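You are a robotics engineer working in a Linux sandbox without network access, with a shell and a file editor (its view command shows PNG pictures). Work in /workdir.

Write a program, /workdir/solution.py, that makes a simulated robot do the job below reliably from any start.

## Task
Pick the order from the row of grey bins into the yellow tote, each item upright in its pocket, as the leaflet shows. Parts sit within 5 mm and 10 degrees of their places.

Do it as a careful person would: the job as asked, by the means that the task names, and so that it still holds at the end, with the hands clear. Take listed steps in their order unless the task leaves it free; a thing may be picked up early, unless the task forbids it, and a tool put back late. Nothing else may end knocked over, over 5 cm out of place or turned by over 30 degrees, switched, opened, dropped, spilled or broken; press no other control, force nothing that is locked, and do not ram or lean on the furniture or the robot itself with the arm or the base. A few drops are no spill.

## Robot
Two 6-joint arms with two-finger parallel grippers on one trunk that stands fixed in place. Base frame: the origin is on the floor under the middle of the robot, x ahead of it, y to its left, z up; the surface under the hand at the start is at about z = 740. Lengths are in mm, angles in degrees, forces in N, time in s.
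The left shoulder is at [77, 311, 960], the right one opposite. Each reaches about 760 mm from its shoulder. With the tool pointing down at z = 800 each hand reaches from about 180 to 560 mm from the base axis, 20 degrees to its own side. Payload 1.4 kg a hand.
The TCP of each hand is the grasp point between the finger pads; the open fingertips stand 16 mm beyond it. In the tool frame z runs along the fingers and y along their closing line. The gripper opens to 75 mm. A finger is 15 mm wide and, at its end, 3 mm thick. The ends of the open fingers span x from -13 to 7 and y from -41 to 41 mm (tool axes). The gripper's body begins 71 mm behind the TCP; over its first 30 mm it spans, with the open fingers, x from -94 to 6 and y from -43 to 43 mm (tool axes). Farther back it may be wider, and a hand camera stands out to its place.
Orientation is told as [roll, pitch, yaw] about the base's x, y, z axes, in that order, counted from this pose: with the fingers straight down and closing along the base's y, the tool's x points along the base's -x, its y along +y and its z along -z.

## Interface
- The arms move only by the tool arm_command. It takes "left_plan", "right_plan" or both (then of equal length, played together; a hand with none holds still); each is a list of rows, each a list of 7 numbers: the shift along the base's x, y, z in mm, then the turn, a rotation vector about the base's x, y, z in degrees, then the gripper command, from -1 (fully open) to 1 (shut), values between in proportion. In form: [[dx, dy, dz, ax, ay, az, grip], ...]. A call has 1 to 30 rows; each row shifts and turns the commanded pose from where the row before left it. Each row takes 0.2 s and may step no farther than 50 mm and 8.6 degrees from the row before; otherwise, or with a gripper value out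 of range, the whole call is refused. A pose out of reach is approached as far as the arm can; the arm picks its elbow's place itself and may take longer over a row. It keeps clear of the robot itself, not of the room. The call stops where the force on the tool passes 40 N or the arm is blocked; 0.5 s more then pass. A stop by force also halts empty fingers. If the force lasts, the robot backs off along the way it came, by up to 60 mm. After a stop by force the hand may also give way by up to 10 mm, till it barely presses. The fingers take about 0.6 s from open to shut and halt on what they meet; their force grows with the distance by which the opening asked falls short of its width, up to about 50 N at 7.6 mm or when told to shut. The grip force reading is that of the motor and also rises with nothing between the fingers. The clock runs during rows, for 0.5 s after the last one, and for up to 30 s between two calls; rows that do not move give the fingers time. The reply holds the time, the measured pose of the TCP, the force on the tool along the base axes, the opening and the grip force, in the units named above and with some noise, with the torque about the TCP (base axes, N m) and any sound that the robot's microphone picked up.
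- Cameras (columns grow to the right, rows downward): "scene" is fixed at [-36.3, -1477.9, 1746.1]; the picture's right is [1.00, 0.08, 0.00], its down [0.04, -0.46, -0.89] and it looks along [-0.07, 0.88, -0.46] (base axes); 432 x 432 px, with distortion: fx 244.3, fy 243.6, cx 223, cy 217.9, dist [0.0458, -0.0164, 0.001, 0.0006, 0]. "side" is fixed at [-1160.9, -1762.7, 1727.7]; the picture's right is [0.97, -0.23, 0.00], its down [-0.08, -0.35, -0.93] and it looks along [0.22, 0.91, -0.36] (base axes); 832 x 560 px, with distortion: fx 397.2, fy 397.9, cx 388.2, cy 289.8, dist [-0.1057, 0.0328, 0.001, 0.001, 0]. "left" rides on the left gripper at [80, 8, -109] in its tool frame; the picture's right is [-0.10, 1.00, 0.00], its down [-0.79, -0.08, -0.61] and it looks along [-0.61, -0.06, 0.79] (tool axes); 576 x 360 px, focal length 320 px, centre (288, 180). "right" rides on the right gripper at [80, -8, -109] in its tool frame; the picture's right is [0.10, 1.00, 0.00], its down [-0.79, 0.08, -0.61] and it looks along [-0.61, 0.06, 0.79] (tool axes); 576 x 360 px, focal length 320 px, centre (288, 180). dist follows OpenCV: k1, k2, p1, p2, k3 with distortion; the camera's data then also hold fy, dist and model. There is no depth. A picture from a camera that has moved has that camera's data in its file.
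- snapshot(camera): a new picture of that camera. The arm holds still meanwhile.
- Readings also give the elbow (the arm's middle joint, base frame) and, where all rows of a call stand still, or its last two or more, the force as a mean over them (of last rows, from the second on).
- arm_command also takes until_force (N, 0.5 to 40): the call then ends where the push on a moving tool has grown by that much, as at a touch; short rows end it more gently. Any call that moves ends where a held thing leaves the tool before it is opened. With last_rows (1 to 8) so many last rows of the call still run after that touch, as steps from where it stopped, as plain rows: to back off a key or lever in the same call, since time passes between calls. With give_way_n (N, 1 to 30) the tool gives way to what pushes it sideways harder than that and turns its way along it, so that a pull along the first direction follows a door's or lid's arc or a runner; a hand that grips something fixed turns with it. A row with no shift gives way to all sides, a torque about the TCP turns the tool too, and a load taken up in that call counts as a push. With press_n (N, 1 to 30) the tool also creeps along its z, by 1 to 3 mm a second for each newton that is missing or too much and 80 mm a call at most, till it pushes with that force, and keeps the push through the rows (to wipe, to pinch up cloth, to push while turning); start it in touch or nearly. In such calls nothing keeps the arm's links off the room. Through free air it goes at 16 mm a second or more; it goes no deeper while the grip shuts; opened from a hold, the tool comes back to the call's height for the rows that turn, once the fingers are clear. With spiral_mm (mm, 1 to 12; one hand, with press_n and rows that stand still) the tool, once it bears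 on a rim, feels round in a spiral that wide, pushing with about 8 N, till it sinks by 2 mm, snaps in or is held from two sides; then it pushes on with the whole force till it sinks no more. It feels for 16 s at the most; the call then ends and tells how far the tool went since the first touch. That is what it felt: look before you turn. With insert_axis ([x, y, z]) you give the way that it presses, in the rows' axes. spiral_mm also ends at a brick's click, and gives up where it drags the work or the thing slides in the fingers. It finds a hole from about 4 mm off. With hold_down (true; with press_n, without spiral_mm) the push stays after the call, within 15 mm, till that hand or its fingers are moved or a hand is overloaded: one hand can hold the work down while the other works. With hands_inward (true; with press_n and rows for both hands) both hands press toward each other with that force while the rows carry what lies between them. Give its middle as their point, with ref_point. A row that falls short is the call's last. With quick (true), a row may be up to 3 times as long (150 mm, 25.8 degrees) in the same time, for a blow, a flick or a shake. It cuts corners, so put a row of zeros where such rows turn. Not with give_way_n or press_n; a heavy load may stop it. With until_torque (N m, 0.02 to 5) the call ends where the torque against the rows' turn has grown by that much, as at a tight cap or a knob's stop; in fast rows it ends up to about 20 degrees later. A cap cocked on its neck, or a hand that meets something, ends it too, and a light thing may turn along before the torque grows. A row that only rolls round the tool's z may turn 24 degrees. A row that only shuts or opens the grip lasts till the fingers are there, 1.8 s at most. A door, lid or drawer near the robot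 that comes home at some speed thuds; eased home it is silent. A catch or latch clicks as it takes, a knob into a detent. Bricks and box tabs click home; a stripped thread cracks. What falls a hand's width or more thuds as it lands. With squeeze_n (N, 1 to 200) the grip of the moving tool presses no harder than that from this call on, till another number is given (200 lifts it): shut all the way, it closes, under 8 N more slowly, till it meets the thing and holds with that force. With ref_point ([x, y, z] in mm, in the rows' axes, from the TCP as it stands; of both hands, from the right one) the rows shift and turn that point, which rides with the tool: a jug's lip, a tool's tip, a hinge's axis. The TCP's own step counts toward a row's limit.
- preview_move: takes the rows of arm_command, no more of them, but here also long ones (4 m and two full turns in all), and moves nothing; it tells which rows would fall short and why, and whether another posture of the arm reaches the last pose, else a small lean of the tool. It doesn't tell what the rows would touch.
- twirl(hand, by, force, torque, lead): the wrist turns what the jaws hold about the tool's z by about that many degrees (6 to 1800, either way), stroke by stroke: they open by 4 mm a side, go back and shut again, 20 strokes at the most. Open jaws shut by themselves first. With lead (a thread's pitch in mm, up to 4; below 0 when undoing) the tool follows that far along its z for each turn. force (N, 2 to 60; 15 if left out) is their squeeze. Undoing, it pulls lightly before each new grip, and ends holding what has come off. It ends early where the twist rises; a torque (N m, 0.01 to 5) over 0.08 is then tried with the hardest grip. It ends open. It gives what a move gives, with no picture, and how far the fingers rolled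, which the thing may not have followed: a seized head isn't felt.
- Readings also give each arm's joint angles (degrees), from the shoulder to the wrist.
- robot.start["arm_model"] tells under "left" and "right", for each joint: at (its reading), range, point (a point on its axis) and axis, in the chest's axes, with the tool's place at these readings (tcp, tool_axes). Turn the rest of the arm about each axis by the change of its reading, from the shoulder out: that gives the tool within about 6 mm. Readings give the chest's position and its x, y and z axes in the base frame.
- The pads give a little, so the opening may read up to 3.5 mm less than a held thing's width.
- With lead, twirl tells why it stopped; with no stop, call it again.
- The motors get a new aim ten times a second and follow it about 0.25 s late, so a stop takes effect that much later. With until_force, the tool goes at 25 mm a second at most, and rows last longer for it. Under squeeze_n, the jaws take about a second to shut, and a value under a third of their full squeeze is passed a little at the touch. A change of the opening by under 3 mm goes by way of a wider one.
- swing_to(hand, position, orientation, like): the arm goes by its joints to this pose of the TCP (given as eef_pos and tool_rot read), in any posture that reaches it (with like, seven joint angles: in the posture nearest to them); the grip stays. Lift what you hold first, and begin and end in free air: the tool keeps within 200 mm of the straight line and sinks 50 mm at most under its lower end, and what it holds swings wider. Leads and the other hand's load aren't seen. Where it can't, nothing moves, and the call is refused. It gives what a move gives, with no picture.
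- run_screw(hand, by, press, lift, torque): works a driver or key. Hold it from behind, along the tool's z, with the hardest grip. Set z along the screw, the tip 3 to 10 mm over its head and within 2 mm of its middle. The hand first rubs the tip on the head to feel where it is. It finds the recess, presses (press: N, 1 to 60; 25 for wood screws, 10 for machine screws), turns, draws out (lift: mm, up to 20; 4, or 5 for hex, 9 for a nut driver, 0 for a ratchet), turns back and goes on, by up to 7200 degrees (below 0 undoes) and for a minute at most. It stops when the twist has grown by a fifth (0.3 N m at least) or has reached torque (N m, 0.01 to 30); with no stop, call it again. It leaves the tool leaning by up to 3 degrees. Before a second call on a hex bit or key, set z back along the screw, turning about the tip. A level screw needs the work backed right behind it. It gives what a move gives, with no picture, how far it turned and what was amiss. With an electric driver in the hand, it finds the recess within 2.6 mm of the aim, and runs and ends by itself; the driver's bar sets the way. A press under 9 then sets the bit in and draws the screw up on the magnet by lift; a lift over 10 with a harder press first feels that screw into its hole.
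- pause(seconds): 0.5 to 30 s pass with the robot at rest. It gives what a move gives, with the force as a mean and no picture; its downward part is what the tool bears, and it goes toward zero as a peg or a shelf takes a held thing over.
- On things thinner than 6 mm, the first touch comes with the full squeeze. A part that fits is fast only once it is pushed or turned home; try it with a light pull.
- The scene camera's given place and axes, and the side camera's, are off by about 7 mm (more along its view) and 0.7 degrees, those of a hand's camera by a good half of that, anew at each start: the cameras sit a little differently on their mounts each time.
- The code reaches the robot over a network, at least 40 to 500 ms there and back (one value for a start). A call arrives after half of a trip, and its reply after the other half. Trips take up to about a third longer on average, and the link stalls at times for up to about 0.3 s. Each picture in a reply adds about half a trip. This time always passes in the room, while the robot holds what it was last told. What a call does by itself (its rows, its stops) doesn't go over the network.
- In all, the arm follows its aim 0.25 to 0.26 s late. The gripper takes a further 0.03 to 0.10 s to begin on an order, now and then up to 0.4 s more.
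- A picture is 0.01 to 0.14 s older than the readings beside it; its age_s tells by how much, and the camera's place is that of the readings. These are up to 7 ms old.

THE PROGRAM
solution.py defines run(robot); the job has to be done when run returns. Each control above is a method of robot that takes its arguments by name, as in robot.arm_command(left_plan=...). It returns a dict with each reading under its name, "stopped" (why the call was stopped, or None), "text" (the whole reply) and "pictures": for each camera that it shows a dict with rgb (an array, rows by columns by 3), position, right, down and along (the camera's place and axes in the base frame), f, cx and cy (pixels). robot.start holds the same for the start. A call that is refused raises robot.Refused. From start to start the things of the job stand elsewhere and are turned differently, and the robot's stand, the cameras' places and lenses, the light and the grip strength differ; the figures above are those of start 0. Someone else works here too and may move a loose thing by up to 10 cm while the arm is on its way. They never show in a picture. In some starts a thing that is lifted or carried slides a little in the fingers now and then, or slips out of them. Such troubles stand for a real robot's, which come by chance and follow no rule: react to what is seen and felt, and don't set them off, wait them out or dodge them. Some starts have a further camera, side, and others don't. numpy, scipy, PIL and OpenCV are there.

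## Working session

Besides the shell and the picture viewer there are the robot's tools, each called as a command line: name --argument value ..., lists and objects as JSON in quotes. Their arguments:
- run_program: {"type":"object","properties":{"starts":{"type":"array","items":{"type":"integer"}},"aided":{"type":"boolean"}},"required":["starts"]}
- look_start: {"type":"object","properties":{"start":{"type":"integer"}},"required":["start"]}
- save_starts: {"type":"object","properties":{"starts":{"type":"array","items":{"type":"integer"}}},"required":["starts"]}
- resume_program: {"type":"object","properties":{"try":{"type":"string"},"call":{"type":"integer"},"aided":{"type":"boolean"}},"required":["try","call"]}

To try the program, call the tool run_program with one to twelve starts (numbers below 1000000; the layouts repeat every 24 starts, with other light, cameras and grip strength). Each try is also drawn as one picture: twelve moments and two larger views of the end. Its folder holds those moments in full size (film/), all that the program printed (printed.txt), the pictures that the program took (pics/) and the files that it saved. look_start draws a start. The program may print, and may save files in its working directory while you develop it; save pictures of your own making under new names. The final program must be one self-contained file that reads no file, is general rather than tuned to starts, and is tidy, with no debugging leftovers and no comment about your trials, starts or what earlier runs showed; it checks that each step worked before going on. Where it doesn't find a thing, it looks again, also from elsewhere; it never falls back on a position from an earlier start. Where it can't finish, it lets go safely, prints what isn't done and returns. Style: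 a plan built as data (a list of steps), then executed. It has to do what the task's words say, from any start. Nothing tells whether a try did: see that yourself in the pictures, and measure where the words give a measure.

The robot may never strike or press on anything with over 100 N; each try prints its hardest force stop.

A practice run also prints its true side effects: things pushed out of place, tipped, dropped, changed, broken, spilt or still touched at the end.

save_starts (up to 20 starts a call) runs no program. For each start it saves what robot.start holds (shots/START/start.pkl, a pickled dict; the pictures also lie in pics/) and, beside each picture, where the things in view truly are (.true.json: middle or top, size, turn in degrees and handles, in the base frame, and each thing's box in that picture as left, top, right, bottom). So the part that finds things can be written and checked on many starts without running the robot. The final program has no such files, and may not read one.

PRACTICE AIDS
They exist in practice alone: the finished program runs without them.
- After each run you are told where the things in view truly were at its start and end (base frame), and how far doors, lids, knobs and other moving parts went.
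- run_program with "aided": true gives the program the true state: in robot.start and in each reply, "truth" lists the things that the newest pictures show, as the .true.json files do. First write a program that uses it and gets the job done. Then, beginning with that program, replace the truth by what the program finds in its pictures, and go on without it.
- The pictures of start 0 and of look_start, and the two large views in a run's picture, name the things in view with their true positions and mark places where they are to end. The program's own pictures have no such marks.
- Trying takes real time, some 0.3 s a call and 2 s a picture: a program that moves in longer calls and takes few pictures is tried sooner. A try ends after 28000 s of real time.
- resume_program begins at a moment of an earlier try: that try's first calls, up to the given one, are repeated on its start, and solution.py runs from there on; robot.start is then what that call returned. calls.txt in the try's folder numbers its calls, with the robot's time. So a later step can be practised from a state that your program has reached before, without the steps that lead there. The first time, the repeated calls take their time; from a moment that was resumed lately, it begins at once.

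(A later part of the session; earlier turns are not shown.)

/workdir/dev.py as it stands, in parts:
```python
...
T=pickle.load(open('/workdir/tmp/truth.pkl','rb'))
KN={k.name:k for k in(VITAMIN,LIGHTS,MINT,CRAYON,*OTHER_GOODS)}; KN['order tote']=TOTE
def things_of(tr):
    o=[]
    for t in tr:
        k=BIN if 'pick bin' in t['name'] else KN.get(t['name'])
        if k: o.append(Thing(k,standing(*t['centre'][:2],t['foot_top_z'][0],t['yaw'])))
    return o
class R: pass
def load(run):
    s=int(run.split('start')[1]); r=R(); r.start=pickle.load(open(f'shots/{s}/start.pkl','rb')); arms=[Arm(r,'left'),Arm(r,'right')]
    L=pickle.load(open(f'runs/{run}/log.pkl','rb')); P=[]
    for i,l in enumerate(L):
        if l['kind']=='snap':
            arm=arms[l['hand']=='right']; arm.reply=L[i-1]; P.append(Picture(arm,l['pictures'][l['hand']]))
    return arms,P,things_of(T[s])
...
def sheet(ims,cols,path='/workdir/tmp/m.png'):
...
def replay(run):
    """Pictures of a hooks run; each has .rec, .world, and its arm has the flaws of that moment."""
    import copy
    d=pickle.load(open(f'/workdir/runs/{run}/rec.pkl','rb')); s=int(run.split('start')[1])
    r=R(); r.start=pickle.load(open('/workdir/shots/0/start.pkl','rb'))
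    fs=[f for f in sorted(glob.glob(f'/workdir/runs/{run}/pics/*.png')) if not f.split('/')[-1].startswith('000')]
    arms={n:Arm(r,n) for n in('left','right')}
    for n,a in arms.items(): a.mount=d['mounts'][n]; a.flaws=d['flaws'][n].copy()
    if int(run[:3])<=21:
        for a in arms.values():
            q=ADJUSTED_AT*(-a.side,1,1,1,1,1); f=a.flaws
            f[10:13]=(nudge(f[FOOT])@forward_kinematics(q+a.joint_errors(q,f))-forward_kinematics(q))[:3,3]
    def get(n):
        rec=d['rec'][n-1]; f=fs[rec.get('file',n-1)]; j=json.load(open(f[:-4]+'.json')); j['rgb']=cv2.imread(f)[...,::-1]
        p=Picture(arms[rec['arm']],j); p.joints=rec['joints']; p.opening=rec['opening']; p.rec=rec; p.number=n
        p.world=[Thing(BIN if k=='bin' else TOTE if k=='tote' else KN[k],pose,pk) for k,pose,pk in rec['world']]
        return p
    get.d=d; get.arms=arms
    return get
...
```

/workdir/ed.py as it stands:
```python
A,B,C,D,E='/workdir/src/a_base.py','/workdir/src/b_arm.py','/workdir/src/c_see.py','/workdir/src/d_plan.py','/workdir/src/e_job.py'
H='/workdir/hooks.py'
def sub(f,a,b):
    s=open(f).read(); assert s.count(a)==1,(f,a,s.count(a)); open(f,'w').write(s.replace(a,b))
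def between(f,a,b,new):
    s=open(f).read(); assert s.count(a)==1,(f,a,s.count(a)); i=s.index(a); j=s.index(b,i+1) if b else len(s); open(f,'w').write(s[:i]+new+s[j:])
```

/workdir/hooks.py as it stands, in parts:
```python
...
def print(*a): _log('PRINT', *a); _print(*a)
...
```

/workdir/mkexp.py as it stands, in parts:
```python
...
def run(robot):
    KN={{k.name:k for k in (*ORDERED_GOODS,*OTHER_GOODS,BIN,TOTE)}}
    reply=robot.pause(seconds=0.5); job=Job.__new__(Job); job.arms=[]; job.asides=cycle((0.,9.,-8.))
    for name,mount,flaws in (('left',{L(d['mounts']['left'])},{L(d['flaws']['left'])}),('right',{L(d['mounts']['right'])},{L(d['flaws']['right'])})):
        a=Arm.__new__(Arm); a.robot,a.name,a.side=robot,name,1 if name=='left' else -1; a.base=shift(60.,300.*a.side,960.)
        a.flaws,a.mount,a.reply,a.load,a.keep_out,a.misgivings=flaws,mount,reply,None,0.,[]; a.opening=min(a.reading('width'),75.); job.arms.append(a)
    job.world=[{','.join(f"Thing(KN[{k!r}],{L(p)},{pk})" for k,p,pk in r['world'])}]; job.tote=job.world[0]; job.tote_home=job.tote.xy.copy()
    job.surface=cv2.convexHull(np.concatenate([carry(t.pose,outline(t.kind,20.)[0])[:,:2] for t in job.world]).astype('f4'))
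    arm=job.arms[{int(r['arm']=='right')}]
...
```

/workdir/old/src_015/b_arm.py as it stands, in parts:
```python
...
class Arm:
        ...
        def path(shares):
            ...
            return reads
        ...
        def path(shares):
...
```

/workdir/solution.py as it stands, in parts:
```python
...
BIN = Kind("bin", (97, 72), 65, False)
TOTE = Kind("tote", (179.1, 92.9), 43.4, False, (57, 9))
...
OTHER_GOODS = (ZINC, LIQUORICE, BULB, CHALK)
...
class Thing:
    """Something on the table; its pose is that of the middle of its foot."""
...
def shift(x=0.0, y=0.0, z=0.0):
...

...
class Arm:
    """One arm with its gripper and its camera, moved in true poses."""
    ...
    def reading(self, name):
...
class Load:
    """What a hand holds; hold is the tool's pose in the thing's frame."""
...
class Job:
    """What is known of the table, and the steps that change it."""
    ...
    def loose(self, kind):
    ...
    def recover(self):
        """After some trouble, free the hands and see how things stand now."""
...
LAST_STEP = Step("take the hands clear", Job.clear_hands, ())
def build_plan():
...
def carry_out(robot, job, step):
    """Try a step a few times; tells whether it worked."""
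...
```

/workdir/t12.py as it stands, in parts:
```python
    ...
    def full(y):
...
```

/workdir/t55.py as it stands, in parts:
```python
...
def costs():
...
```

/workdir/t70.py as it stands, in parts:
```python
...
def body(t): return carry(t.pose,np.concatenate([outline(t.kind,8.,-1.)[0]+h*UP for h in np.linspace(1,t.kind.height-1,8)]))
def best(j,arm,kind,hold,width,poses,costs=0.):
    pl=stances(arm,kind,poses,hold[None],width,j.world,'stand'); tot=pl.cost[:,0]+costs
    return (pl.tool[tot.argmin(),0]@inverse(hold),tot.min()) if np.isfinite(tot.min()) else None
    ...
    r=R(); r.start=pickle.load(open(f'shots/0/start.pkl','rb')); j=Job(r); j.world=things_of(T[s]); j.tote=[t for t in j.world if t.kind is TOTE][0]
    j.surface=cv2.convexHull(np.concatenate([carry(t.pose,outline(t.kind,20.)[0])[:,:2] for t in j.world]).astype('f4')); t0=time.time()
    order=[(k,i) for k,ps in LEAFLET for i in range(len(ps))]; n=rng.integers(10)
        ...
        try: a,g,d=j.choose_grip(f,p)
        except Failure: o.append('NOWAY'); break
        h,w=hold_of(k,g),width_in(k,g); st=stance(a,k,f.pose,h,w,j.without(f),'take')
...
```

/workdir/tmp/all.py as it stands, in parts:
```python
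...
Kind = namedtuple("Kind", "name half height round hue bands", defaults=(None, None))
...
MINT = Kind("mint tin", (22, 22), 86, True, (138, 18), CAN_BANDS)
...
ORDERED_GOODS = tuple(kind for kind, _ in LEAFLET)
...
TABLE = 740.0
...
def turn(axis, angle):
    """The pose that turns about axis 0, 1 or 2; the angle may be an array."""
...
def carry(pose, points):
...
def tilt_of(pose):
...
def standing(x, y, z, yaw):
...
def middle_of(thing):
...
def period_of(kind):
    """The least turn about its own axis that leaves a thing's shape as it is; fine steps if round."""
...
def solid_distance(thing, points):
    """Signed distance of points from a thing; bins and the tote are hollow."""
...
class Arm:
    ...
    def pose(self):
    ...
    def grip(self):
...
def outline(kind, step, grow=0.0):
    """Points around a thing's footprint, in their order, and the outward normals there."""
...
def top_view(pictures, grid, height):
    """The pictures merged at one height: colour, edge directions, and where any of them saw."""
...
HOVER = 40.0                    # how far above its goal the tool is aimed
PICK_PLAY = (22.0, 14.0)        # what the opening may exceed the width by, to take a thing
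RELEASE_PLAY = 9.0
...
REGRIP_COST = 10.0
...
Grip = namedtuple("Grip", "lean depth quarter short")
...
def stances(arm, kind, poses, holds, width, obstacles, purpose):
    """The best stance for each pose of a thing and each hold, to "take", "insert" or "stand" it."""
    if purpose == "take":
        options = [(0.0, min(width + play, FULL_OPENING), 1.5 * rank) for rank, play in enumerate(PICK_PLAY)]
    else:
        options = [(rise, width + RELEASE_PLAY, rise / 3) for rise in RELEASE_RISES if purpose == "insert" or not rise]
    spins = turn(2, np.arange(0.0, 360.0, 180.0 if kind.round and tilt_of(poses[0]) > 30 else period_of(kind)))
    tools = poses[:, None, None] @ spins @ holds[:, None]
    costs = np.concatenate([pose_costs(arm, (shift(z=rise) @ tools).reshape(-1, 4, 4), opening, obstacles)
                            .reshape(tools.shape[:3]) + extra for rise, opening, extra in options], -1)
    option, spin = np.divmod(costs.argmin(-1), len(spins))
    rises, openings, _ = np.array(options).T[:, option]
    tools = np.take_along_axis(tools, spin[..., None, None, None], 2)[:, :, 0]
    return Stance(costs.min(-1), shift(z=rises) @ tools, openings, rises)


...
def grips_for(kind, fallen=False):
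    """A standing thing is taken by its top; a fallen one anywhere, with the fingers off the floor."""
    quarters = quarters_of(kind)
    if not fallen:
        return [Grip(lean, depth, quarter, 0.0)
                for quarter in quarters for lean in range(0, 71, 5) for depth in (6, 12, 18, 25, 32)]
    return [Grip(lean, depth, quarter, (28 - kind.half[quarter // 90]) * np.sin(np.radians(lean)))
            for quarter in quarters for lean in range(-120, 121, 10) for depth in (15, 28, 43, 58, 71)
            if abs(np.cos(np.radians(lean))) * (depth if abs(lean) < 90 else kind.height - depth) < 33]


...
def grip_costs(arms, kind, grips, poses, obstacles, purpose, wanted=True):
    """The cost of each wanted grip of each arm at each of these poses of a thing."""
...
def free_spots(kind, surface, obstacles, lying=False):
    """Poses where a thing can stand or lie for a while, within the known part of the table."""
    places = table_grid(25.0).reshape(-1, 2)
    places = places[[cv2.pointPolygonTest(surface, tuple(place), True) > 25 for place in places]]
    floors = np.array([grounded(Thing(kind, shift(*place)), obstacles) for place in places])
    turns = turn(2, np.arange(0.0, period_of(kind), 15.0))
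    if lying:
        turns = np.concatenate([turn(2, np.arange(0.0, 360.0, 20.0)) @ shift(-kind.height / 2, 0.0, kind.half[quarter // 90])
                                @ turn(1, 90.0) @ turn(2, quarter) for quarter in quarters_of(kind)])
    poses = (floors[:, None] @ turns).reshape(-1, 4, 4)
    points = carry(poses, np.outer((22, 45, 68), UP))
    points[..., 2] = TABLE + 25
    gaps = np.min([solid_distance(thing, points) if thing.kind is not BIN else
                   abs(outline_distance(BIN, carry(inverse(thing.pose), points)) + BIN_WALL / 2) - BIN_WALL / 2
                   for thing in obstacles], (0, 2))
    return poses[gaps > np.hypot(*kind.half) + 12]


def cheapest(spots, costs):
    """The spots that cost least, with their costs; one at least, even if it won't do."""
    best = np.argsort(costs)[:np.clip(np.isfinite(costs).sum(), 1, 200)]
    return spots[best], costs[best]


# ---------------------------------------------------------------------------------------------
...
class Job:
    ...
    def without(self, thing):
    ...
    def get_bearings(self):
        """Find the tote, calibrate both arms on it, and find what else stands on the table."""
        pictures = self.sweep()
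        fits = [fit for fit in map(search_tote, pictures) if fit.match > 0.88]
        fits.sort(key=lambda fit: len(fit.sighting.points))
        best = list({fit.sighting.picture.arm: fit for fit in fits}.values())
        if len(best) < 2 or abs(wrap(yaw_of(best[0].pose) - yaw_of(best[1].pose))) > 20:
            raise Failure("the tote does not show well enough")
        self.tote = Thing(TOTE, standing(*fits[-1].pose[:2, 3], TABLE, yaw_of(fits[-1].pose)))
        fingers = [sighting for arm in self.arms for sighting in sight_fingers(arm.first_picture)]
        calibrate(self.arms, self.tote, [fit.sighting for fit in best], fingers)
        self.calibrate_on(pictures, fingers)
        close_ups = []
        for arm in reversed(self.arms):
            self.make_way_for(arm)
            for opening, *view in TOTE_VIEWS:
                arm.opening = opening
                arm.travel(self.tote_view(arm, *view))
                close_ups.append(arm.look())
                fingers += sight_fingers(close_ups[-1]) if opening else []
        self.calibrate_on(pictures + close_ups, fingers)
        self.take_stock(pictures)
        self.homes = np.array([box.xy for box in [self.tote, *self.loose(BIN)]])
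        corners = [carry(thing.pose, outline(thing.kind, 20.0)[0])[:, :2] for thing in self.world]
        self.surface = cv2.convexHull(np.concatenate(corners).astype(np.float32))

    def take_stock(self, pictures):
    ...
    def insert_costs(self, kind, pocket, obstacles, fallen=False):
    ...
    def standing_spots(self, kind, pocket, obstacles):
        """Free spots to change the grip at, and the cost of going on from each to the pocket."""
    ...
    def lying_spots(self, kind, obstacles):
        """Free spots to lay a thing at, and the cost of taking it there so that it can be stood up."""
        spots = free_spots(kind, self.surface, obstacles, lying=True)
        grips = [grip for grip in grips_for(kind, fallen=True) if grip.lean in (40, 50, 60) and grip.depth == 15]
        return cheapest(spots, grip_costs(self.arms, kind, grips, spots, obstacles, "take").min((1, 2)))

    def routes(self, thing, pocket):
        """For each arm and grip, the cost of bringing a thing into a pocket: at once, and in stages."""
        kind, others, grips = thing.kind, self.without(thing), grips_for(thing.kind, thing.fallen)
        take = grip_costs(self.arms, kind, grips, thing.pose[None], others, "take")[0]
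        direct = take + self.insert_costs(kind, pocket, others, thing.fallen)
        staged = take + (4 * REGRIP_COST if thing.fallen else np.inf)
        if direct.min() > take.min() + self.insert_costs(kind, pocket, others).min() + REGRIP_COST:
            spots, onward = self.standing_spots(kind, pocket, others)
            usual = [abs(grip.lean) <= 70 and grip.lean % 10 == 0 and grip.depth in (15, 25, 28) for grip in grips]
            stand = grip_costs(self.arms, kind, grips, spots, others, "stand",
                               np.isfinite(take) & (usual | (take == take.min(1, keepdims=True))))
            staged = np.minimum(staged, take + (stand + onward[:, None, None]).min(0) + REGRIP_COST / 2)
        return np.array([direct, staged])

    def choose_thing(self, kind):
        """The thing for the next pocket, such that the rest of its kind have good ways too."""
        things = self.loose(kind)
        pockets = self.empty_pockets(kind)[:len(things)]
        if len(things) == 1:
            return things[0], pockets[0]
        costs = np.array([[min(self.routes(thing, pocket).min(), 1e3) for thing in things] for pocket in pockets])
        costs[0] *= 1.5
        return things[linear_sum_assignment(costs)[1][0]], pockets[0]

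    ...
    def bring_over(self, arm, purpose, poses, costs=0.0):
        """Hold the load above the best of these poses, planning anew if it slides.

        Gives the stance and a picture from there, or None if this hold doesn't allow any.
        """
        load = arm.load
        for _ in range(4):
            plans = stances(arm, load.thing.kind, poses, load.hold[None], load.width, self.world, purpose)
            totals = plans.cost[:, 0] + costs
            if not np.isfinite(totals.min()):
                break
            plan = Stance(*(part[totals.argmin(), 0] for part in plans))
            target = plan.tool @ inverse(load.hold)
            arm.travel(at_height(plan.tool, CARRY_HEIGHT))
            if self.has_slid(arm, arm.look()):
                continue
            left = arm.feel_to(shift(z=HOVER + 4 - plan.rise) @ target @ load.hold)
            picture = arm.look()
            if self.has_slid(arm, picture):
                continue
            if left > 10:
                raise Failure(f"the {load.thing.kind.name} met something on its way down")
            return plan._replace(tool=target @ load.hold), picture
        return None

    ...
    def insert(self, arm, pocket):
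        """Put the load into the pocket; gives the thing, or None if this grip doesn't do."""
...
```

```bash
cd /workdir && cat > t71.py <<'EOF'
from dev import *
ims=[]
for s in (20,6,2,0,14,10):
    w=things_of(T[s]); im=np.full((330,560,3),40,'u1'); P=lambda p:(np.c_[280-p[:,1]*.35,320-(p[:,0]-50)*.35]).round().astype('i4')
    for t in T[s]:
        if 'size' in t and not (KN.get(t['name']) or 'pick bin' in t['name']):
            k=Kind('x',np.array(t['size'][:2])/2,1,False); cv2.polylines(im,[P(carry(standing(*t['centre'][:2],0,t['yaw']),outline(k,10.)[0]))],True,(90,160,255)); cv2.putText(im,t['name'][:14],tuple(P(np.array([t['centre']]))[0].tolist()),0,.35,(90,160,255))
    for t in w: cv2.polylines(im,[P(carry(t.pose,outline(t.kind,5.)[0]))],True,(255,255,0) if t.kind in ORDERED_GOODS else (200,200,200))
    surf=cv2.convexHull(np.concatenate([carry(t.pose,outline(t.kind,20.)[0])[:,:2] for t in w]).astype('f4'))
    for p in P(free_spots(MINT,surf,w)[:,:3,3]): cv2.circle(im,tuple(p.tolist()),1,(0,255,0),-1)
    for y in(-300,300): cv2.circle(im,tuple(P(np.array([[60,y]]))[0].tolist()),4,(255,0,0),-1)
    cv2.putText(im,str(s),(5,15),0,.5,(255,255,255)); ims.append(im)
sheet(ims,2)
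print(sorted({t['name'] for s in range(24) for t in T[s]}))
EOF
python3 t71.py
```

```text
['balm', 'bulb box', 'chalk box', 'crayon box', 'fairy light box', 'first pick bin', 'fourth pick bin', 'liquorice tin', 'mint tin', 'order leaflet', 'order tote', 'second pick bin', 'third pick bin', 'vitamin jar', 'zinc jar']
```

View /workdir/tmp/m.png

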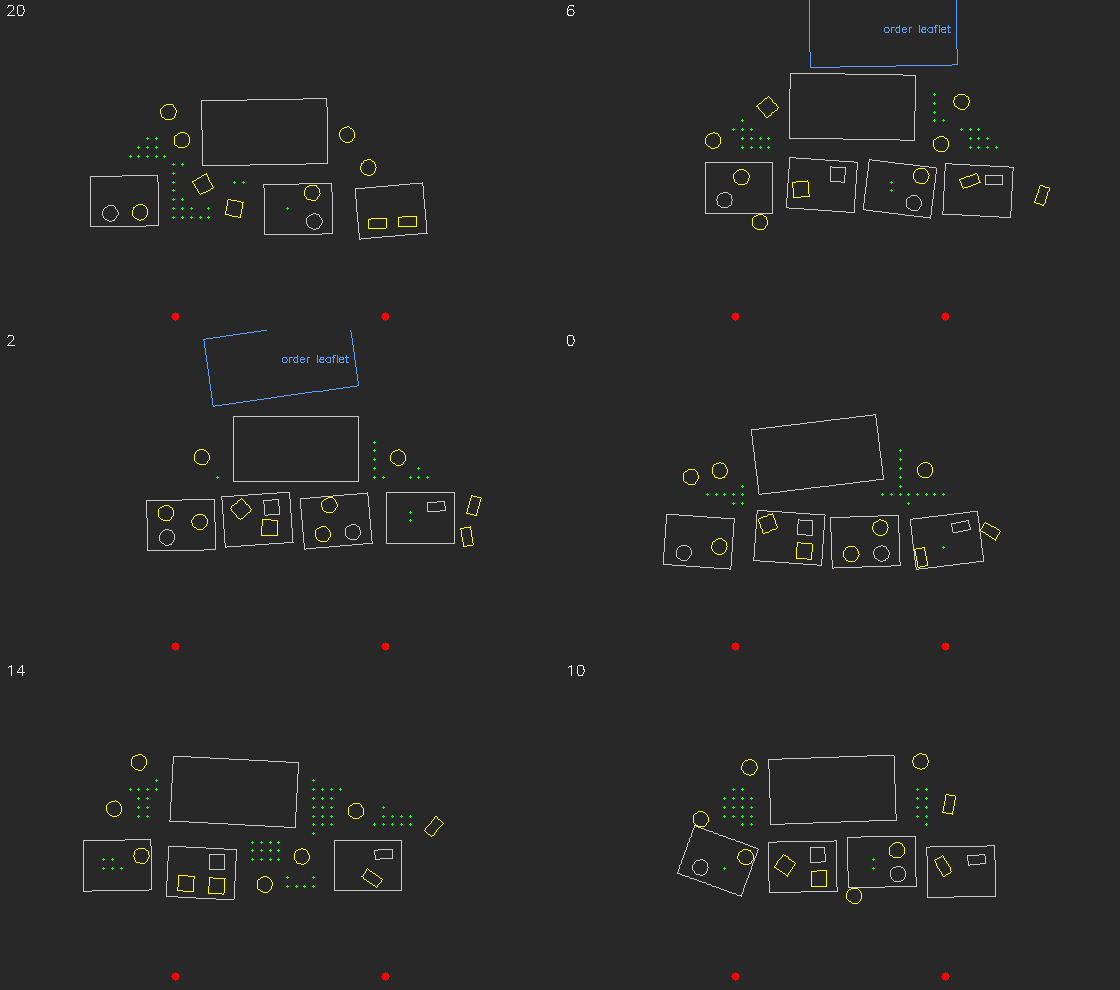

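View /workdir/start0/pics/000_side.png

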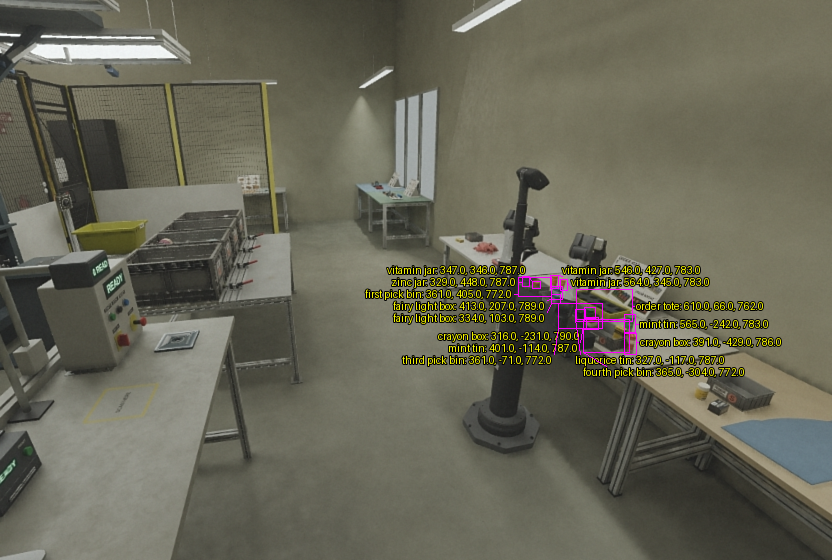

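```bash
cd /workdir && cat > t72.py <<'EOF'
from dev import *
print([(s,t['centre']) for s in range(24) for t in T[s] if t['name']=='balm'])
ims=[]
runs={}
for f in sorted(glob.glob('runs/*/rec.pkl')):
    r=f.split('/')[1]
    if int(r[:3])>=15: runs[int(r.split('start')[1])%24]=r
print(sorted(runs))
for r in list(runs.values())[:18]:
    try:
        g=replay(r); P=[g(n) for n in range(1,13)]
    except Exception as e: print(r,e); continue
    grid=np.stack(np.meshgrid(np.arange(900,150,-4.),np.arange(800,-800,-4.),indexing='ij'),-1)
    c,_,_=top_view(P,grid,TABLE); im=np.ascontiguousarray(np.clip(c*1.2,0,255).astype('u1')); w=things_of(T[int(r.split('start')[1])%24])
    cs=np.concatenate([carry(t.pose,outline(t.kind,20.)[0])[:,:2] for t in w]); cs=np.vstack([cs,np.c_[cs[:,0].max()+0*cs[:,1],cs[:,1]]])
    h=cv2.convexHull(cs.astype('f4'))[:,0]; cv2.polylines(im,[np.c_[(800-h[:,1])/4,(900-h[:,0])/4].astype('i4')],True,(255,0,255)); cv2.putText(im,r,(3,12),0,.4,(255,255,0)); ims.append(im)
sheet(ims,3)
EOF
python3 t72.py
```

```text
[(3, [400.0, -725.0, 771.0])]
[0, 1, 2, 3, 4, 5, 6, 7, 8, 9, 10, 11, 12, 13, 14, 17, 21]
```

View /workdir/tmp/m.png

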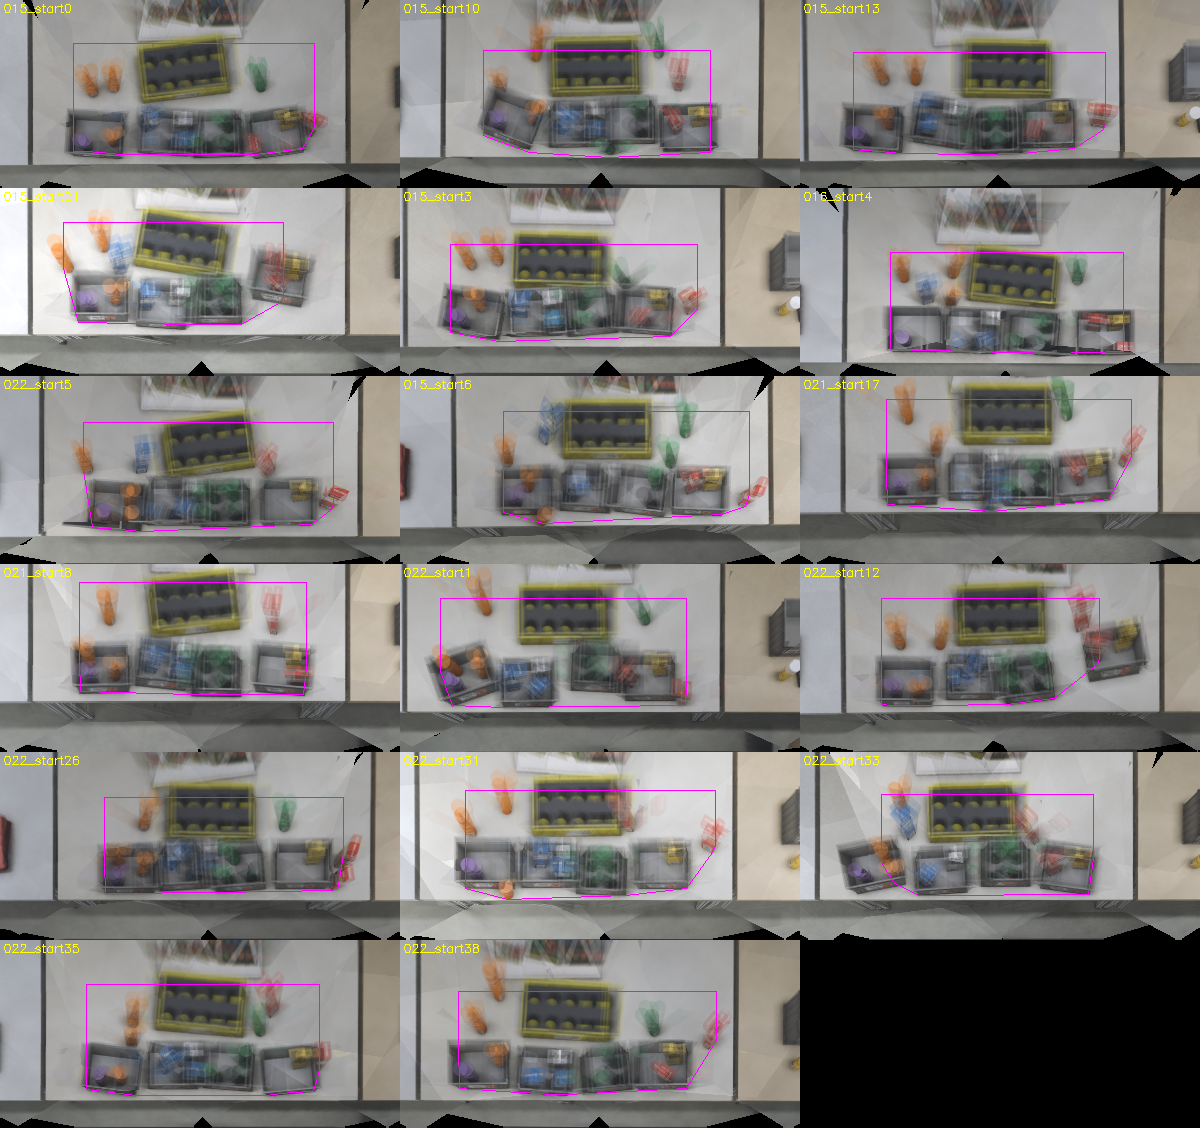

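```bash
cd /workdir && cat > /tmp/e3.py <<'EOF'
import sys; sys.path.insert(0,'/workdir')
from ed import *
sub(E,'''        self.surface = cv2.convexHull(np.concatenate(corners).astype(np.float32))
''','''        self.surface = np.concatenate(corners).min(0), np.concatenate(corners).max(0)
''')
sub(D,'''    places = places[[cv2.pointPolygonTest(surface, tuple(place), True) > 25 for place in places]]
''','''    places = places[((places > surface[0] + 40) & (places < surface[1] - 40)).all(1)]
''')
sub(D,'PICK_PLAY = (22.0, 14.0)        #','PICK_PLAY = (22.0, 14.0, 8.0)   #')
sub(D,'1.5 * rank) for rank, play in enumerate(PICK_PLAY)]','1.5 * rank ** 3) for rank, play in enumerate(PICK_PLAY)]')
sub(D,'''    spins = turn(2, np.arange(0.0, 360.0, 180.0 if kind.round and tilt_of(poses[0]) > 30 else period_of(kind)))
''','''    spins = turn(2, np.arange(0.0, 360.0, 180.0 if kind.round and tilt_of(poses[0]) > 30 else period_of(kind)))
''')
sub(D,'''    return [Grip(lean, depth, quarter, (28 - kind.half[quarter // 90]) * np.sin(np.radians(lean)))
            for quarter in quarters for lean in range(-120, 121, 10) for depth in (15, 28, 43, 58, 71)
''','''    return [Grip(lean, depth, quarter, short * np.sin(np.radians(lean)))
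            for quarter in quarters for lean in range(-120, 121, 10) for depth in (15, 28, 43, 58, 71)
            for short in {28 - kind.half[quarter // 90], 11 if kind.round else kind.half[quarter // 90] - 2}
''')
between(E,'    def routes(','    def choose_thing(','''    def routes(self, thing, pocket):
        """For each arm and grip, the cost of bringing a thing into a pocket: at once, and in stages."""
        kind, others, grips = thing.kind, self.without(thing), grips_for(thing.kind, thing.fallen)
        take = grip_costs(self.arms, kind, grips, thing.pose[None], others, "take")[0]
        direct, staged = take + self.insert_costs(kind, pocket, others, thing.fallen), take + np.inf
        if direct.min() > take.min() + self.insert_costs(kind, pocket, others).min() + REGRIP_COST:
            usual = [thing.fallen or (grip.lean % 10 == 0 and grip.depth == 25) for grip in grips]
            wanted = np.isfinite(take) & (usual | (take == take.min(1, keepdims=True)))
            stages = [self.standing_spots(kind, pocket, others)]
            if thing.fallen:
                stages.append(self.lying_spots(kind, others))
            for spots, onward in stages:
                stand = grip_costs(self.arms, kind, grips, spots, others, "stand", wanted)
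                staged = np.minimum(staged, take + (stand + onward[:, None, None]).min(0) + REGRIP_COST / 2)
        return np.array([direct, staged])

''')
sub(E,'''        """Free spots to lay a thing at, and the cost of taking it there so that it can be stood up."""''','''        """Free spots to lay a thing at, and the cost of going on by standing it up."""''')
sub(E,'''        return cheapest(spots, grip_costs(self.arms, kind, grips, spots, obstacles, "take").min((1, 2)))''',
'''        onward = grip_costs(self.arms, kind, grips, spots, obstacles, "take") + 3 * REGRIP_COST
        return cheapest(spots, onward.min((1, 2)))''')
between(D,'def cheapest(',None,'''def cheapest(spots, costs):
    """The spots that cost least on either side of the robot, and their costs."""
    sides = [np.flatnonzero(np.isfinite(costs) & (spots[:, 1, 3] * side > 0)) for side in (1, -1)]
    best = np.concatenate([side[np.argsort(costs[side])[:120]] for side in sides])
    return spots[best], costs[best]
''')
sub(E,"(stand + onward[:, None, None]).min(0) +","(stand + onward[:, None, None]).min(0, initial=np.inf) +")
sub(E,'''        load = arm.load
        for _ in range(4):
            plans''','''        load = arm.load
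        for _ in range(4 if len(poses) else 0):
            plans''')
for f in ('t70.py','t28.py'):
    sub('/workdir/'+f,"j.surface=cv2.convexHull(np.concatenate([carry(t.pose,outline(t.kind,20.)[0])[:,:2] for t in j.world]).astype('f4'))","cs=np.concatenate([carry(t.pose,outline(t.kind,20.)[0])[:,:2] for t in j.world]); j.surface=cs.min(0),cs.max(0)")
sub('/workdir/mkexp.py',"job.surface=cv2.convexHull(np.concatenate([carry(t.pose,outline(t.kind,20.)[0])[:,:2] for t in job.world]).astype('f4'))","cs=np.concatenate([carry(t.pose,outline(t.kind,20.)[0])[:,:2] for t in job.world]); job.surface=cs.min(0),cs.max(0)")
sub('/workdir/t70.py',"    pl=stances(","    if not len(poses): return None\n    pl=stances(")
sub('/workdir/t70.py',"o.append('NOWAY'); break","o.append('NOWAY take %.0f gaps '%grip_costs(j.arms,k,grips_for(k,f.fallen),f.pose[None],j.without(f),'take').min()+' '.join(f'{x.kind.name[:4]}{d:.0f}' for x in j.without(f) for d in [solid_distance(x,body(f)[body(f)[:,2]>765] +[0,0,8]).min()] if d<22)+f' h{middle_of(f)[2,3]:.0f}'); break")
EOF
python3 /tmp/e3.py; python3 t70.py 1 18 & python3 t70.py 2 18; wait
```

```text
20 vitam [627.  305.6] hd293 l-120/28:3 lay[545. 405.]:38 l60/28:1 IN 16s
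11 mint  [401.3 -78.6] hd342 r70/15:2 IN 28s
20 mint  [ 570.9 -232.3] hd237 r-40/43:1 stand[345. 105.]:1 l0/25:0 IN 22s
6 crayo [ 416.2 -632. ] hd271 r90/71:0 lay[ 495. -545.]:32 r-40/43:1 stand[ 370. -545.]:5 r35/18:0 IN 14s
6 mint  [ 547.1 -215.2] hd115 r-70/71:5 lay[ 545. -470.]:35 r70/15:1 IN 17s
19 vitam [363.6 403.8] hd48 l90/58:1 lay[495. 555.]:32 l50/28:1 IN 17s
11 mint  [ 315.3 -107.5] hd175 l50/15:3 IN 5s
6 vitam [606.4 387.3] hd349 l110/43:1 lay[570. 330.]:35 l60/15:2 IN 25s
10 mint  [ 711.9 -242.6] hd14 NOWAY take inf gaps  h762 4s
14 mint  [373.8  26. ] hd318 r-50/28:2 stand[345. -70.]:2 l20/25:0 IN 38s
5 mint  [ 379.8 -121.6] hd102 l-50/15:5 IN 18s
22 fairy [562.  358.7] hd170 l-40/28:0 stand[445. 205.]:4 l55/18:0 IN 20s
13 vitam [575.2 417.3] hd264 l70/15:1 IN 20s
20 mint  [ 628.6 -181.8] hd347 r120/43:4 lay[345. 180.]:32 l60/28:1 IN 22s
6 fairy [442.1  89.4] hd331 l100/58:3 lay[570. 330.]:34 l70/15:1 stand[ 445. -145.]:3 r50/18:0 IN 6s
0 crayo [ 325.4 -287.3] hd266 r-90/71:5 lay[ 495. -395.]:32 r-50/43:1 stand[ 520. -395.]:6 r40/18:0 IN 15s
2 mint  [ 636.3 -365.1] hd299 NOWAY take 4 gaps  h762 8s
2 crayo [ 404.2 -534.1] hd8 r90/71:3 lay[ 570. -395.]:34 r70/28:1 stand[420. 105.]:7 r35/18:1 IN 5s
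5 fairy [327.7 150.2] hd114 l-60/28:0 stand[320. 180.]:4 r45/25:0 IN 3s
14 fairy [343.4 224.8] hd28 NOWAY take inf gaps bulb10 bin3 h766 1s
6 vitam [334.5 182.7] hd283 NOWAY take inf gaps bin4 bin9 h762 0s
13 mint  [363.8   5.4] hd142 NOWAY take inf gaps liqu15 bin11 h766 1s
0 crayo [ 330.3 -285.2] hd279 NOWAY take inf gaps bin7 h758 0s
6 crayo [ 363.5 -559.3] hd188 r-40/43:1 stand[ 370. -545.]:3 r35/18:0 IN 6s
5 fairy [403.1  89.1] hd340 l80/71:0 lay[495. 205.]:32 l50/43:1 stand[345.  55.]:2 r45/25:0 IN 6s
0 fairy [342.3 187.2] hd85 NOWAY take inf gaps bin7 h766 0s
7 fairy [427.4 254.5] hd137 l-50/43:1 stand[445. 155.]:6 l60/12:0 IN 3s
14 vitam [634.9 357.4] hd243 l-50/43:3 stand[345. -20.]:2 l20/25:0 IN 19s
20 mint  [ 564.2 -240.4] hd237 r-40/43:1 stand[345. 105.]:1 l0/25:0 IN 16s
11 crayo [ 591.2 -276.3] hd175 r-60/28:1 stand[345. -70.]:3 r25/32:0 IN 7s
4 vitam [592.3 230.7] hd56 l-90/43:2 lay[545. 380.]:32 l60/28:1 IN 22s
18 mint  [ 314.  -214.4] hd287 NOWAY take inf gaps bin1 h766 1s
15 vitam [665.9 271.1] hd330 l120/71:0 lay[520. 230.]:33 l60/28:1 IN 12s
3 fairy [365.5 244.5] hd80 l-60/15:2 stand[545. 480.]:4 l45/25:0 IN 5s
2 mint  [ 451.4 -173.2] hd263 NOWAY take inf gaps liqu16 bin6 h766 0s
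9 fairy [414.8 259. ] hd331 l100/71:0 lay[370. 430.]:32 l50/15:1 IN 2s
```

```bash
cd /workdir && ls runs | tail -3 && cat > exp_fall.py <<'EOF'
def go(job, robot, arm):
    job.homes = np.array([b.xy for b in [job.tote, *job.loose(BIN)]])
    plan = build_plan()[3:]
    job.recover()
    while plan and carry_out(robot, job, plan[0]):
        plan.pop(0)
    carry_out(robot, job, LAST_STEP)
    print('left', len(plan))
EOF
cat > mkexp.py <<'EOF'
# mkexp.py RUN PIC body.py : solution.py = src + state of that picture + body (defines go(job, robot, arm)) + hooks
import sys,glob,pickle,numpy as np
run,n=sys.argv[1],int(sys.argv[2]); d=pickle.load(open(f'/workdir/runs/{run}/rec.pkl','rb')); r=d['rec'][n-1]
src=''.join(open(f).read() for f in sorted(glob.glob('/workdir/src/[a-z]_*.py')))
L=lambda a: f'np.array({np.asarray(a).tolist()})'
src+=f'''
def run(robot):
    KN={{k.name:k for k in (*ORDERED_GOODS,*OTHER_GOODS,BIN,TOTE)}}
    reply=robot.r.pause(seconds=0.5); job=Job.__new__(Job); job.arms=[]; job.asides=cycle((0.,9.,-8.)); _ST['job']=job
    for name,mount,flaws in (('left',{L(d['mounts']['left'])},{L(d['flaws']['left'])}),('right',{L(d['mounts']['right'])},{L(d['flaws']['right'])})):
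        a=Arm.__new__(Arm); a.robot,a.name,a.side=robot,name,1 if name=='left' else -1; a.base=shift(60.,300.*a.side,960.)
        a.flaws,a.mount,a.reply,a.load,a.keep_out,a.misgivings=flaws,mount,reply,None,0.,[]; a.opening=min(a.reading('width'),75.); job.arms.append(a)
    job.world=[{','.join(f"Thing(KN[{k!r}],{L(p)},{pk},{fl})" for (k,p,pk),fl in zip(r['world'],r.get('fallen',[False]*99)))}]; job.tote=job.world[0]
    cs=np.concatenate([carry(t.pose,outline(t.kind,20.)[0])[:,:2] for t in job.world]); job.surface=cs.min(0),cs.max(0)
    job.homes = np.array([b.xy for b in [job.tote, *job.loose(BIN)]])
    arm=job.arms[{int(r['arm']=='right')}]
'''
if r['hold']: src+=f"    k=KN[{r['hold'][0]!r}]; h={L(r['hold'][1])}; arm.load=Load(Thing(k,np.eye(4)),h,2.*k.half[int(abs(h[1,1])>.7)]); arm.opening=0.\n"
src+='    go(job,robot,arm)\n'+open(sys.argv[3]).read()+open('/workdir/hooks.py').read()
open('/workdir/solution.py','w').write(src)
EOF
grep -n "^\[42[0-9]\|^\[43[0-5]" runs/022_start12/log.txt | cut -c1-150 | head; python3 - <<'EOF'
import pickle
d=pickle.load(open('/workdir/runs/022_start12/rec.pkl','rb'))
for r in d['rec'][74:80]: print(r['n'],r['call'],r['arm'],r['hold'] and r['hold'][0],len(r['world']))
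EOF
```

```text
022_start35
022_start38
022_start5
240:[422   762] settle l miss [ 0.2 -0.   1.1] [ 0.2 -0.2  0. ] F [2.4, -3.3, -1.1] q [-51.  46.  80.  34.  13. -39.] cpu 0.1
241:[423   764] set_fingers l 0.0 42.8 29.2 cpu 0.0
242:[424   766]    reply stopped in row 7 (left hand): the held thing left the tool; the commanded pose is now the measured one
243:[424   766] PRINT put mint tin 3 into its pocket: the mint tin slipped out of the fingers
75 405 right None 19
76 410 left None 19
77 416 left None 19
78 427 left None 18
79 430 left None 18
80 433 left None 18
```

```bash
cd /workdir && python3 mkexp.py 022_start12 78 exp_fall.py && python3 -m py_compile solution.py && echo ok
```

```text
ok
```

resume_program --try "022_start12" --call 424 --aided true

```text
start 12: the program ran to its end; ended at 1355 s after 388 calls; force stops 0; side effects: none; picture: runs/023_start12/film.png
truly, at the start (base frame, mm): order tote middle [663.0, -3.0, 762.0], turned -88.0 degrees; mint tin middle [383.0, -75.0, 787.0], turned -91.0 degrees; mint tin middle [471.0, -173.0, 787.0], turned -144.0 degrees; vitamin jar middle [577.0, 399.0, 783.0], turned 170.0 degrees; crayon box middle [520.0, -371.0, 790.0], turned -98.0 degrees; crayon box middle [645.0, -322.0, 786.0], turned -66.0 degrees; vitamin jar middle [373.0, 329.0, 787.0], turned -94.0 degrees; vitamin jar middle [576.0, 241.0, 783.0], turned 99.0 degrees; mint tin middle [451.0, -67.0, 787.0], turned -36.0 degrees; fairy light box middle [462.0, 140.0, 789.0], turned -17.0 degrees; fairy light box middle [394.0, 185.0, 789.0], turned 91.0 degrees; liquorice tin middle [391.0, -160.0, 787.0], turned -131.0 degrees; zinc jar middle [373.0, 415.0, 787.0], turned -70.0 degrees; third pick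 bin middle [421.0, -111.0, 772.0], turned -83.0 degrees; first pick bin middle [407.0, 374.0, 772.0], turned -91.0 degrees; bulb box middle [464.0, 78.0, 783.0], turned -88.0 degrees
truly, at the end (base frame, mm): order tote middle [627.0, 0.0, 762.0], turned -86.0 degrees; mint tin middle [425.0, -127.0, 766.0], turned 64.0 degrees; mint tin middle [669.0, 3.0, 789.0], turned -146.0 degrees; vitamin jar middle [664.0, 72.0, 789.0], turned 127.0 degrees; crayon box middle [520.0, -371.0, 790.0], turned -98.0 degrees; crayon box middle [645.0, -322.0, 786.0], turned -66.0 degrees; vitamin jar middle [583.0, -4.0, 789.0], turned -95.0 degrees; vitamin jar middle [661.0, 142.0, 789.0], turned 90.0 degrees; mint tin middle [580.0, 66.0, 789.0], turned -92.0 degrees; fairy light box middle [678.0, -134.0, 791.0], turned -86.0 degrees; fairy light box middle [674.0, -66.0, 791.0], turned 94.0 degrees; zinc jar middle [373.0, 415.0, 787.0], turned -70.0 degrees; first pick bin middle [407.0, 374.0, 772.0], turned -91.0 degrees; fourth pick bin middle [515.0, -438.0, 772.0], turned -80.0 degrees; chalk box middle [554.0, -476.0, 786.0], turned -76.0 degrees; liquorice tin middle [391.0, -162.0, 787.0], turned -130.0 degrees
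put mint tin 3 into its pocket: the mint tin is no longer where it was
put mint tin 3 into its pocket: the mint tin is no longer where it was
put mint tin 3 into its pocket: the mint tin is no longer where it was
put mint tin 3 into its pocket: the mint tin is no longer where it was
put mint tin 3 into its pocket: the mint tin is no longer where it was
left 3
```

```bash
cd /workdir && cut -c1-230 runs/023_start12/log.txt | grep -v "trace look_at\|trace find_tote" | head -30; cat pics.py; cat t64.py
```

```text
[ 26   791]   shots 6
[ 45   814] take_stock tot(631,1,-85|0.00) vit(668,73,-85|0.00) vit(663,142,-85|0.00) vit(588,-2,-85|0.00) fai(685,-133,-85|0.00) fai(679,-64,-85|0.00) min(674,5,-85|0.00) min(582,67,-85|0.00) bin(405,370,90|0.00) bin(422,-112,96|
[ 45   814] fill ========= vitamin jar 1
[ 45   814] fill ========= vitamin jar 2
[ 45   814] fill ========= vitamin jar 3
[ 45   814] fill ========= fairy light box 1
[ 45   814] fill ========= fairy light box 2
[ 45   814] fill ========= mint tin 1
[ 45   814] fill ========= mint tin 2
[ 45   814] fill ========= mint tin 3
[ 86   874] take_stock tot(631,1,-85|0.00) vit(668,74,-85|0.00) vit(663,142,-85|0.00) vit(588,-2,-85|0.00) fai(685,-133,-85|0.00) fai(679,-64,-85|0.00) min(674,5,-85|0.00) min(583,67,-85|0.00) bin(405,370,90|0.00) bin(422,-112,96|
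[ 86   874] choose_thing min/FALLEN88(470,-148,154|0.00) (-2, -1) cpu 0.0
[ 90   901] refresh  loose 3 cpu 0.2
[ 93   904] refresh  loose 3 cpu 0.3
[ 96   908] refresh  loose 3 cpu 0.4
[ 96   908] PRINT put mint tin 3 into its pocket: the mint tin is no longer where it was
[138   954] take_stock tot(631,1,-85|0.00) vit(668,74,-85|0.00) vit(663,142,-85|0.00) vit(588,-2,-85|0.00) fai(685,-133,-85|0.00) fai(679,-64,-85|0.00) min(674,5,-85|0.00) min(582,67,-85|0.00) bin(405,370,90|0.00) bin(422,-110,96|
[138   954] fill ========= mint tin 3
[138   954] choose_thing min/FALLEN89(386,-107,-26|0.00) (-2, -1) cpu 0.0
[142   982] refresh  loose 3 cpu 0.3
[145   984] refresh  loose 3 cpu 0.3
[148   988] refresh  loose 3 cpu 0.4
[148   988] PRINT put mint tin 3 into its pocket: the mint tin is no longer where it was
[190  1035] take_stock tot(631,2,-85|0.00) vit(668,74,-85|0.00) vit(663,143,-85|0.00) vit(588,-2,-85|0.00) fai(685,-132,-85|0.00) fai(679,-64,-85|0.00) min(674,5,-85|0.00) min(583,67,-85|0.00) bin(405,370,90|0.00) bin(422,-112,96|
[190  1035] fill ========= mint tin 3
[231  1095] take_stock tot(631,1,-85|0.00) vit(668,74,-85|0.00) vit(662,142,-85|0.00) vit(588,-2,-85|0.00) fai(685,-133,-85|0.00) fai(679,-64,-85|0.00) min(673,5,-85|0.00) min(582,67,-85|0.00) bin(405,370,90|0.00) bin(422,-112,96|
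[231  1095] choose_thing min/FALLEN91(387,-107,154|0.00) (-2, -1) cpu 0.0
[235  1124] refresh  loose 3 cpu 0.3
[238  1127] refresh  loose 3 cpu 0.3
[241  1130] refresh  loose 3 cpu 0.4
# pics.py RUN n1 n2 ... : the program's pictures (by picture number), turned upright
import sys,glob,cv2,numpy as np
fs=[f for f in sorted(glob.glob(f'/workdir/runs/{sys.argv[1]}/pics/*.png')) if not f.split('/')[-1].startswith('000')]
ims=[]
import pickle; rec=pickle.load(open(f'/workdir/runs/{sys.argv[1]}/rec.pkl','rb'))['rec']; fs=[fs[r.get('file',i)] for i,r in enumerate(rec)]
for n in sys.argv[2:]:
    im=cv2.convertScaleAbs(cv2.imread(fs[int(n)-1])[::-1,::-1].copy(),alpha=1.25); cv2.putText(im,n+' '+fs[int(n)-1].split('_')[-1][:-4],(4,16),0,.55,(0,255,255),2); ims.append(im)
c=2 if len(ims)>1 else 1
ims+=[0*ims[0]]*(-len(ims)%c)
cv2.imwrite('/workdir/tmp/m.png',np.vstack([np.hstack(ims[i:i+c]) for i in range(0,len(ims),c)]))
# t64.py RUN KIND FROM TO [x y]: find a fallen thing in those pictures
from dev import *
g=replay(sys.argv[1]); kind=KN[sys.argv[2]]; P=[g(n) for n in range(int(sys.argv[3]),int(sys.argv[4])+1)]
world=[t for t in g(int(sys.argv[4])+int(os.environ.get('AFTER',2))).world if not t.fallen] if (os:=__import__('os')) else 0
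tr=[t for p in P for t in p.rec['truth'] if t['name']==kind.name and t['tilt']>5]; print(tr[:1])
_tj=trace_jointly
def trace_jointly(p,t,w):
    m0=middle_of(t)[:3,3]; a0=t.pose[:3,2]; m=_tj(p,t,w); a=t.pose[:3,2]; f=lambda a:(round(np.degrees(np.arctan2(a[1],a[0]))),round(np.degrees(np.arccos(a[2]))))
    print('  ',m0,f(a0),'->',middle_of(t)[:3,3],f(a),round(m,2),[q.number for q in p]); return m
t0=time.time(); around=np.array(sys.argv[5:7],float) if len(sys.argv)>5 else None
th=find_fallen(kind,P,world,around,100.); print(time.time()-t0)
if th: sheet([show(p,th,world,trace(p,th,world,TUMBLED/12,2),size=250) for p in clearest(P,th,world,4)],4)
```

```bash
cd /workdir && sed -i 's/        p.world=\[Thing(BIN if k==.bin. else TOTE if k==.tote. else KN\[k\],pose,pk) for k,pose,pk in rec\[.world.\]\]/        p.world=[Thing(BIN if k=="bin" else TOTE if k=="tote" else KN[k],pose,pk,fl) for (k,pose,pk),fl in zip(rec["world"],rec.get("fallen",[False]*99))]/' dev.py && sed -i 's/    if int(run\[:3\])<=21:/    if int(run[:3])<=21:/' dev.py && grep -n "rec\[.world\|rec\[\"world" dev.py | cut -c1-120; python3 pics.py 023_start12 27 28 29 8 9 11; AFTER=0 python3 t64.py 023_start12 "mint tin" 27 29 428 -128; cp tmp/m.png tmp/m2.png; python3 pics.py 023_start12 27 28 29 11
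```

```text
51:        p.world=[Thing(BIN if k=="bin" else TOTE if k=="tote" else KN[k],pose,pk,fl) for (k,pose,pk),fl in zip(rec["w
[{'name': 'mint tin', 'centre': [425.0, -127.0, 766.0], 'size': [44.0, 44.0, 86.0], 'yaw': 64.0, 'tilt': 90, 'foot_top_z': [741.0, 791.0]}]
0.4704303741455078
```

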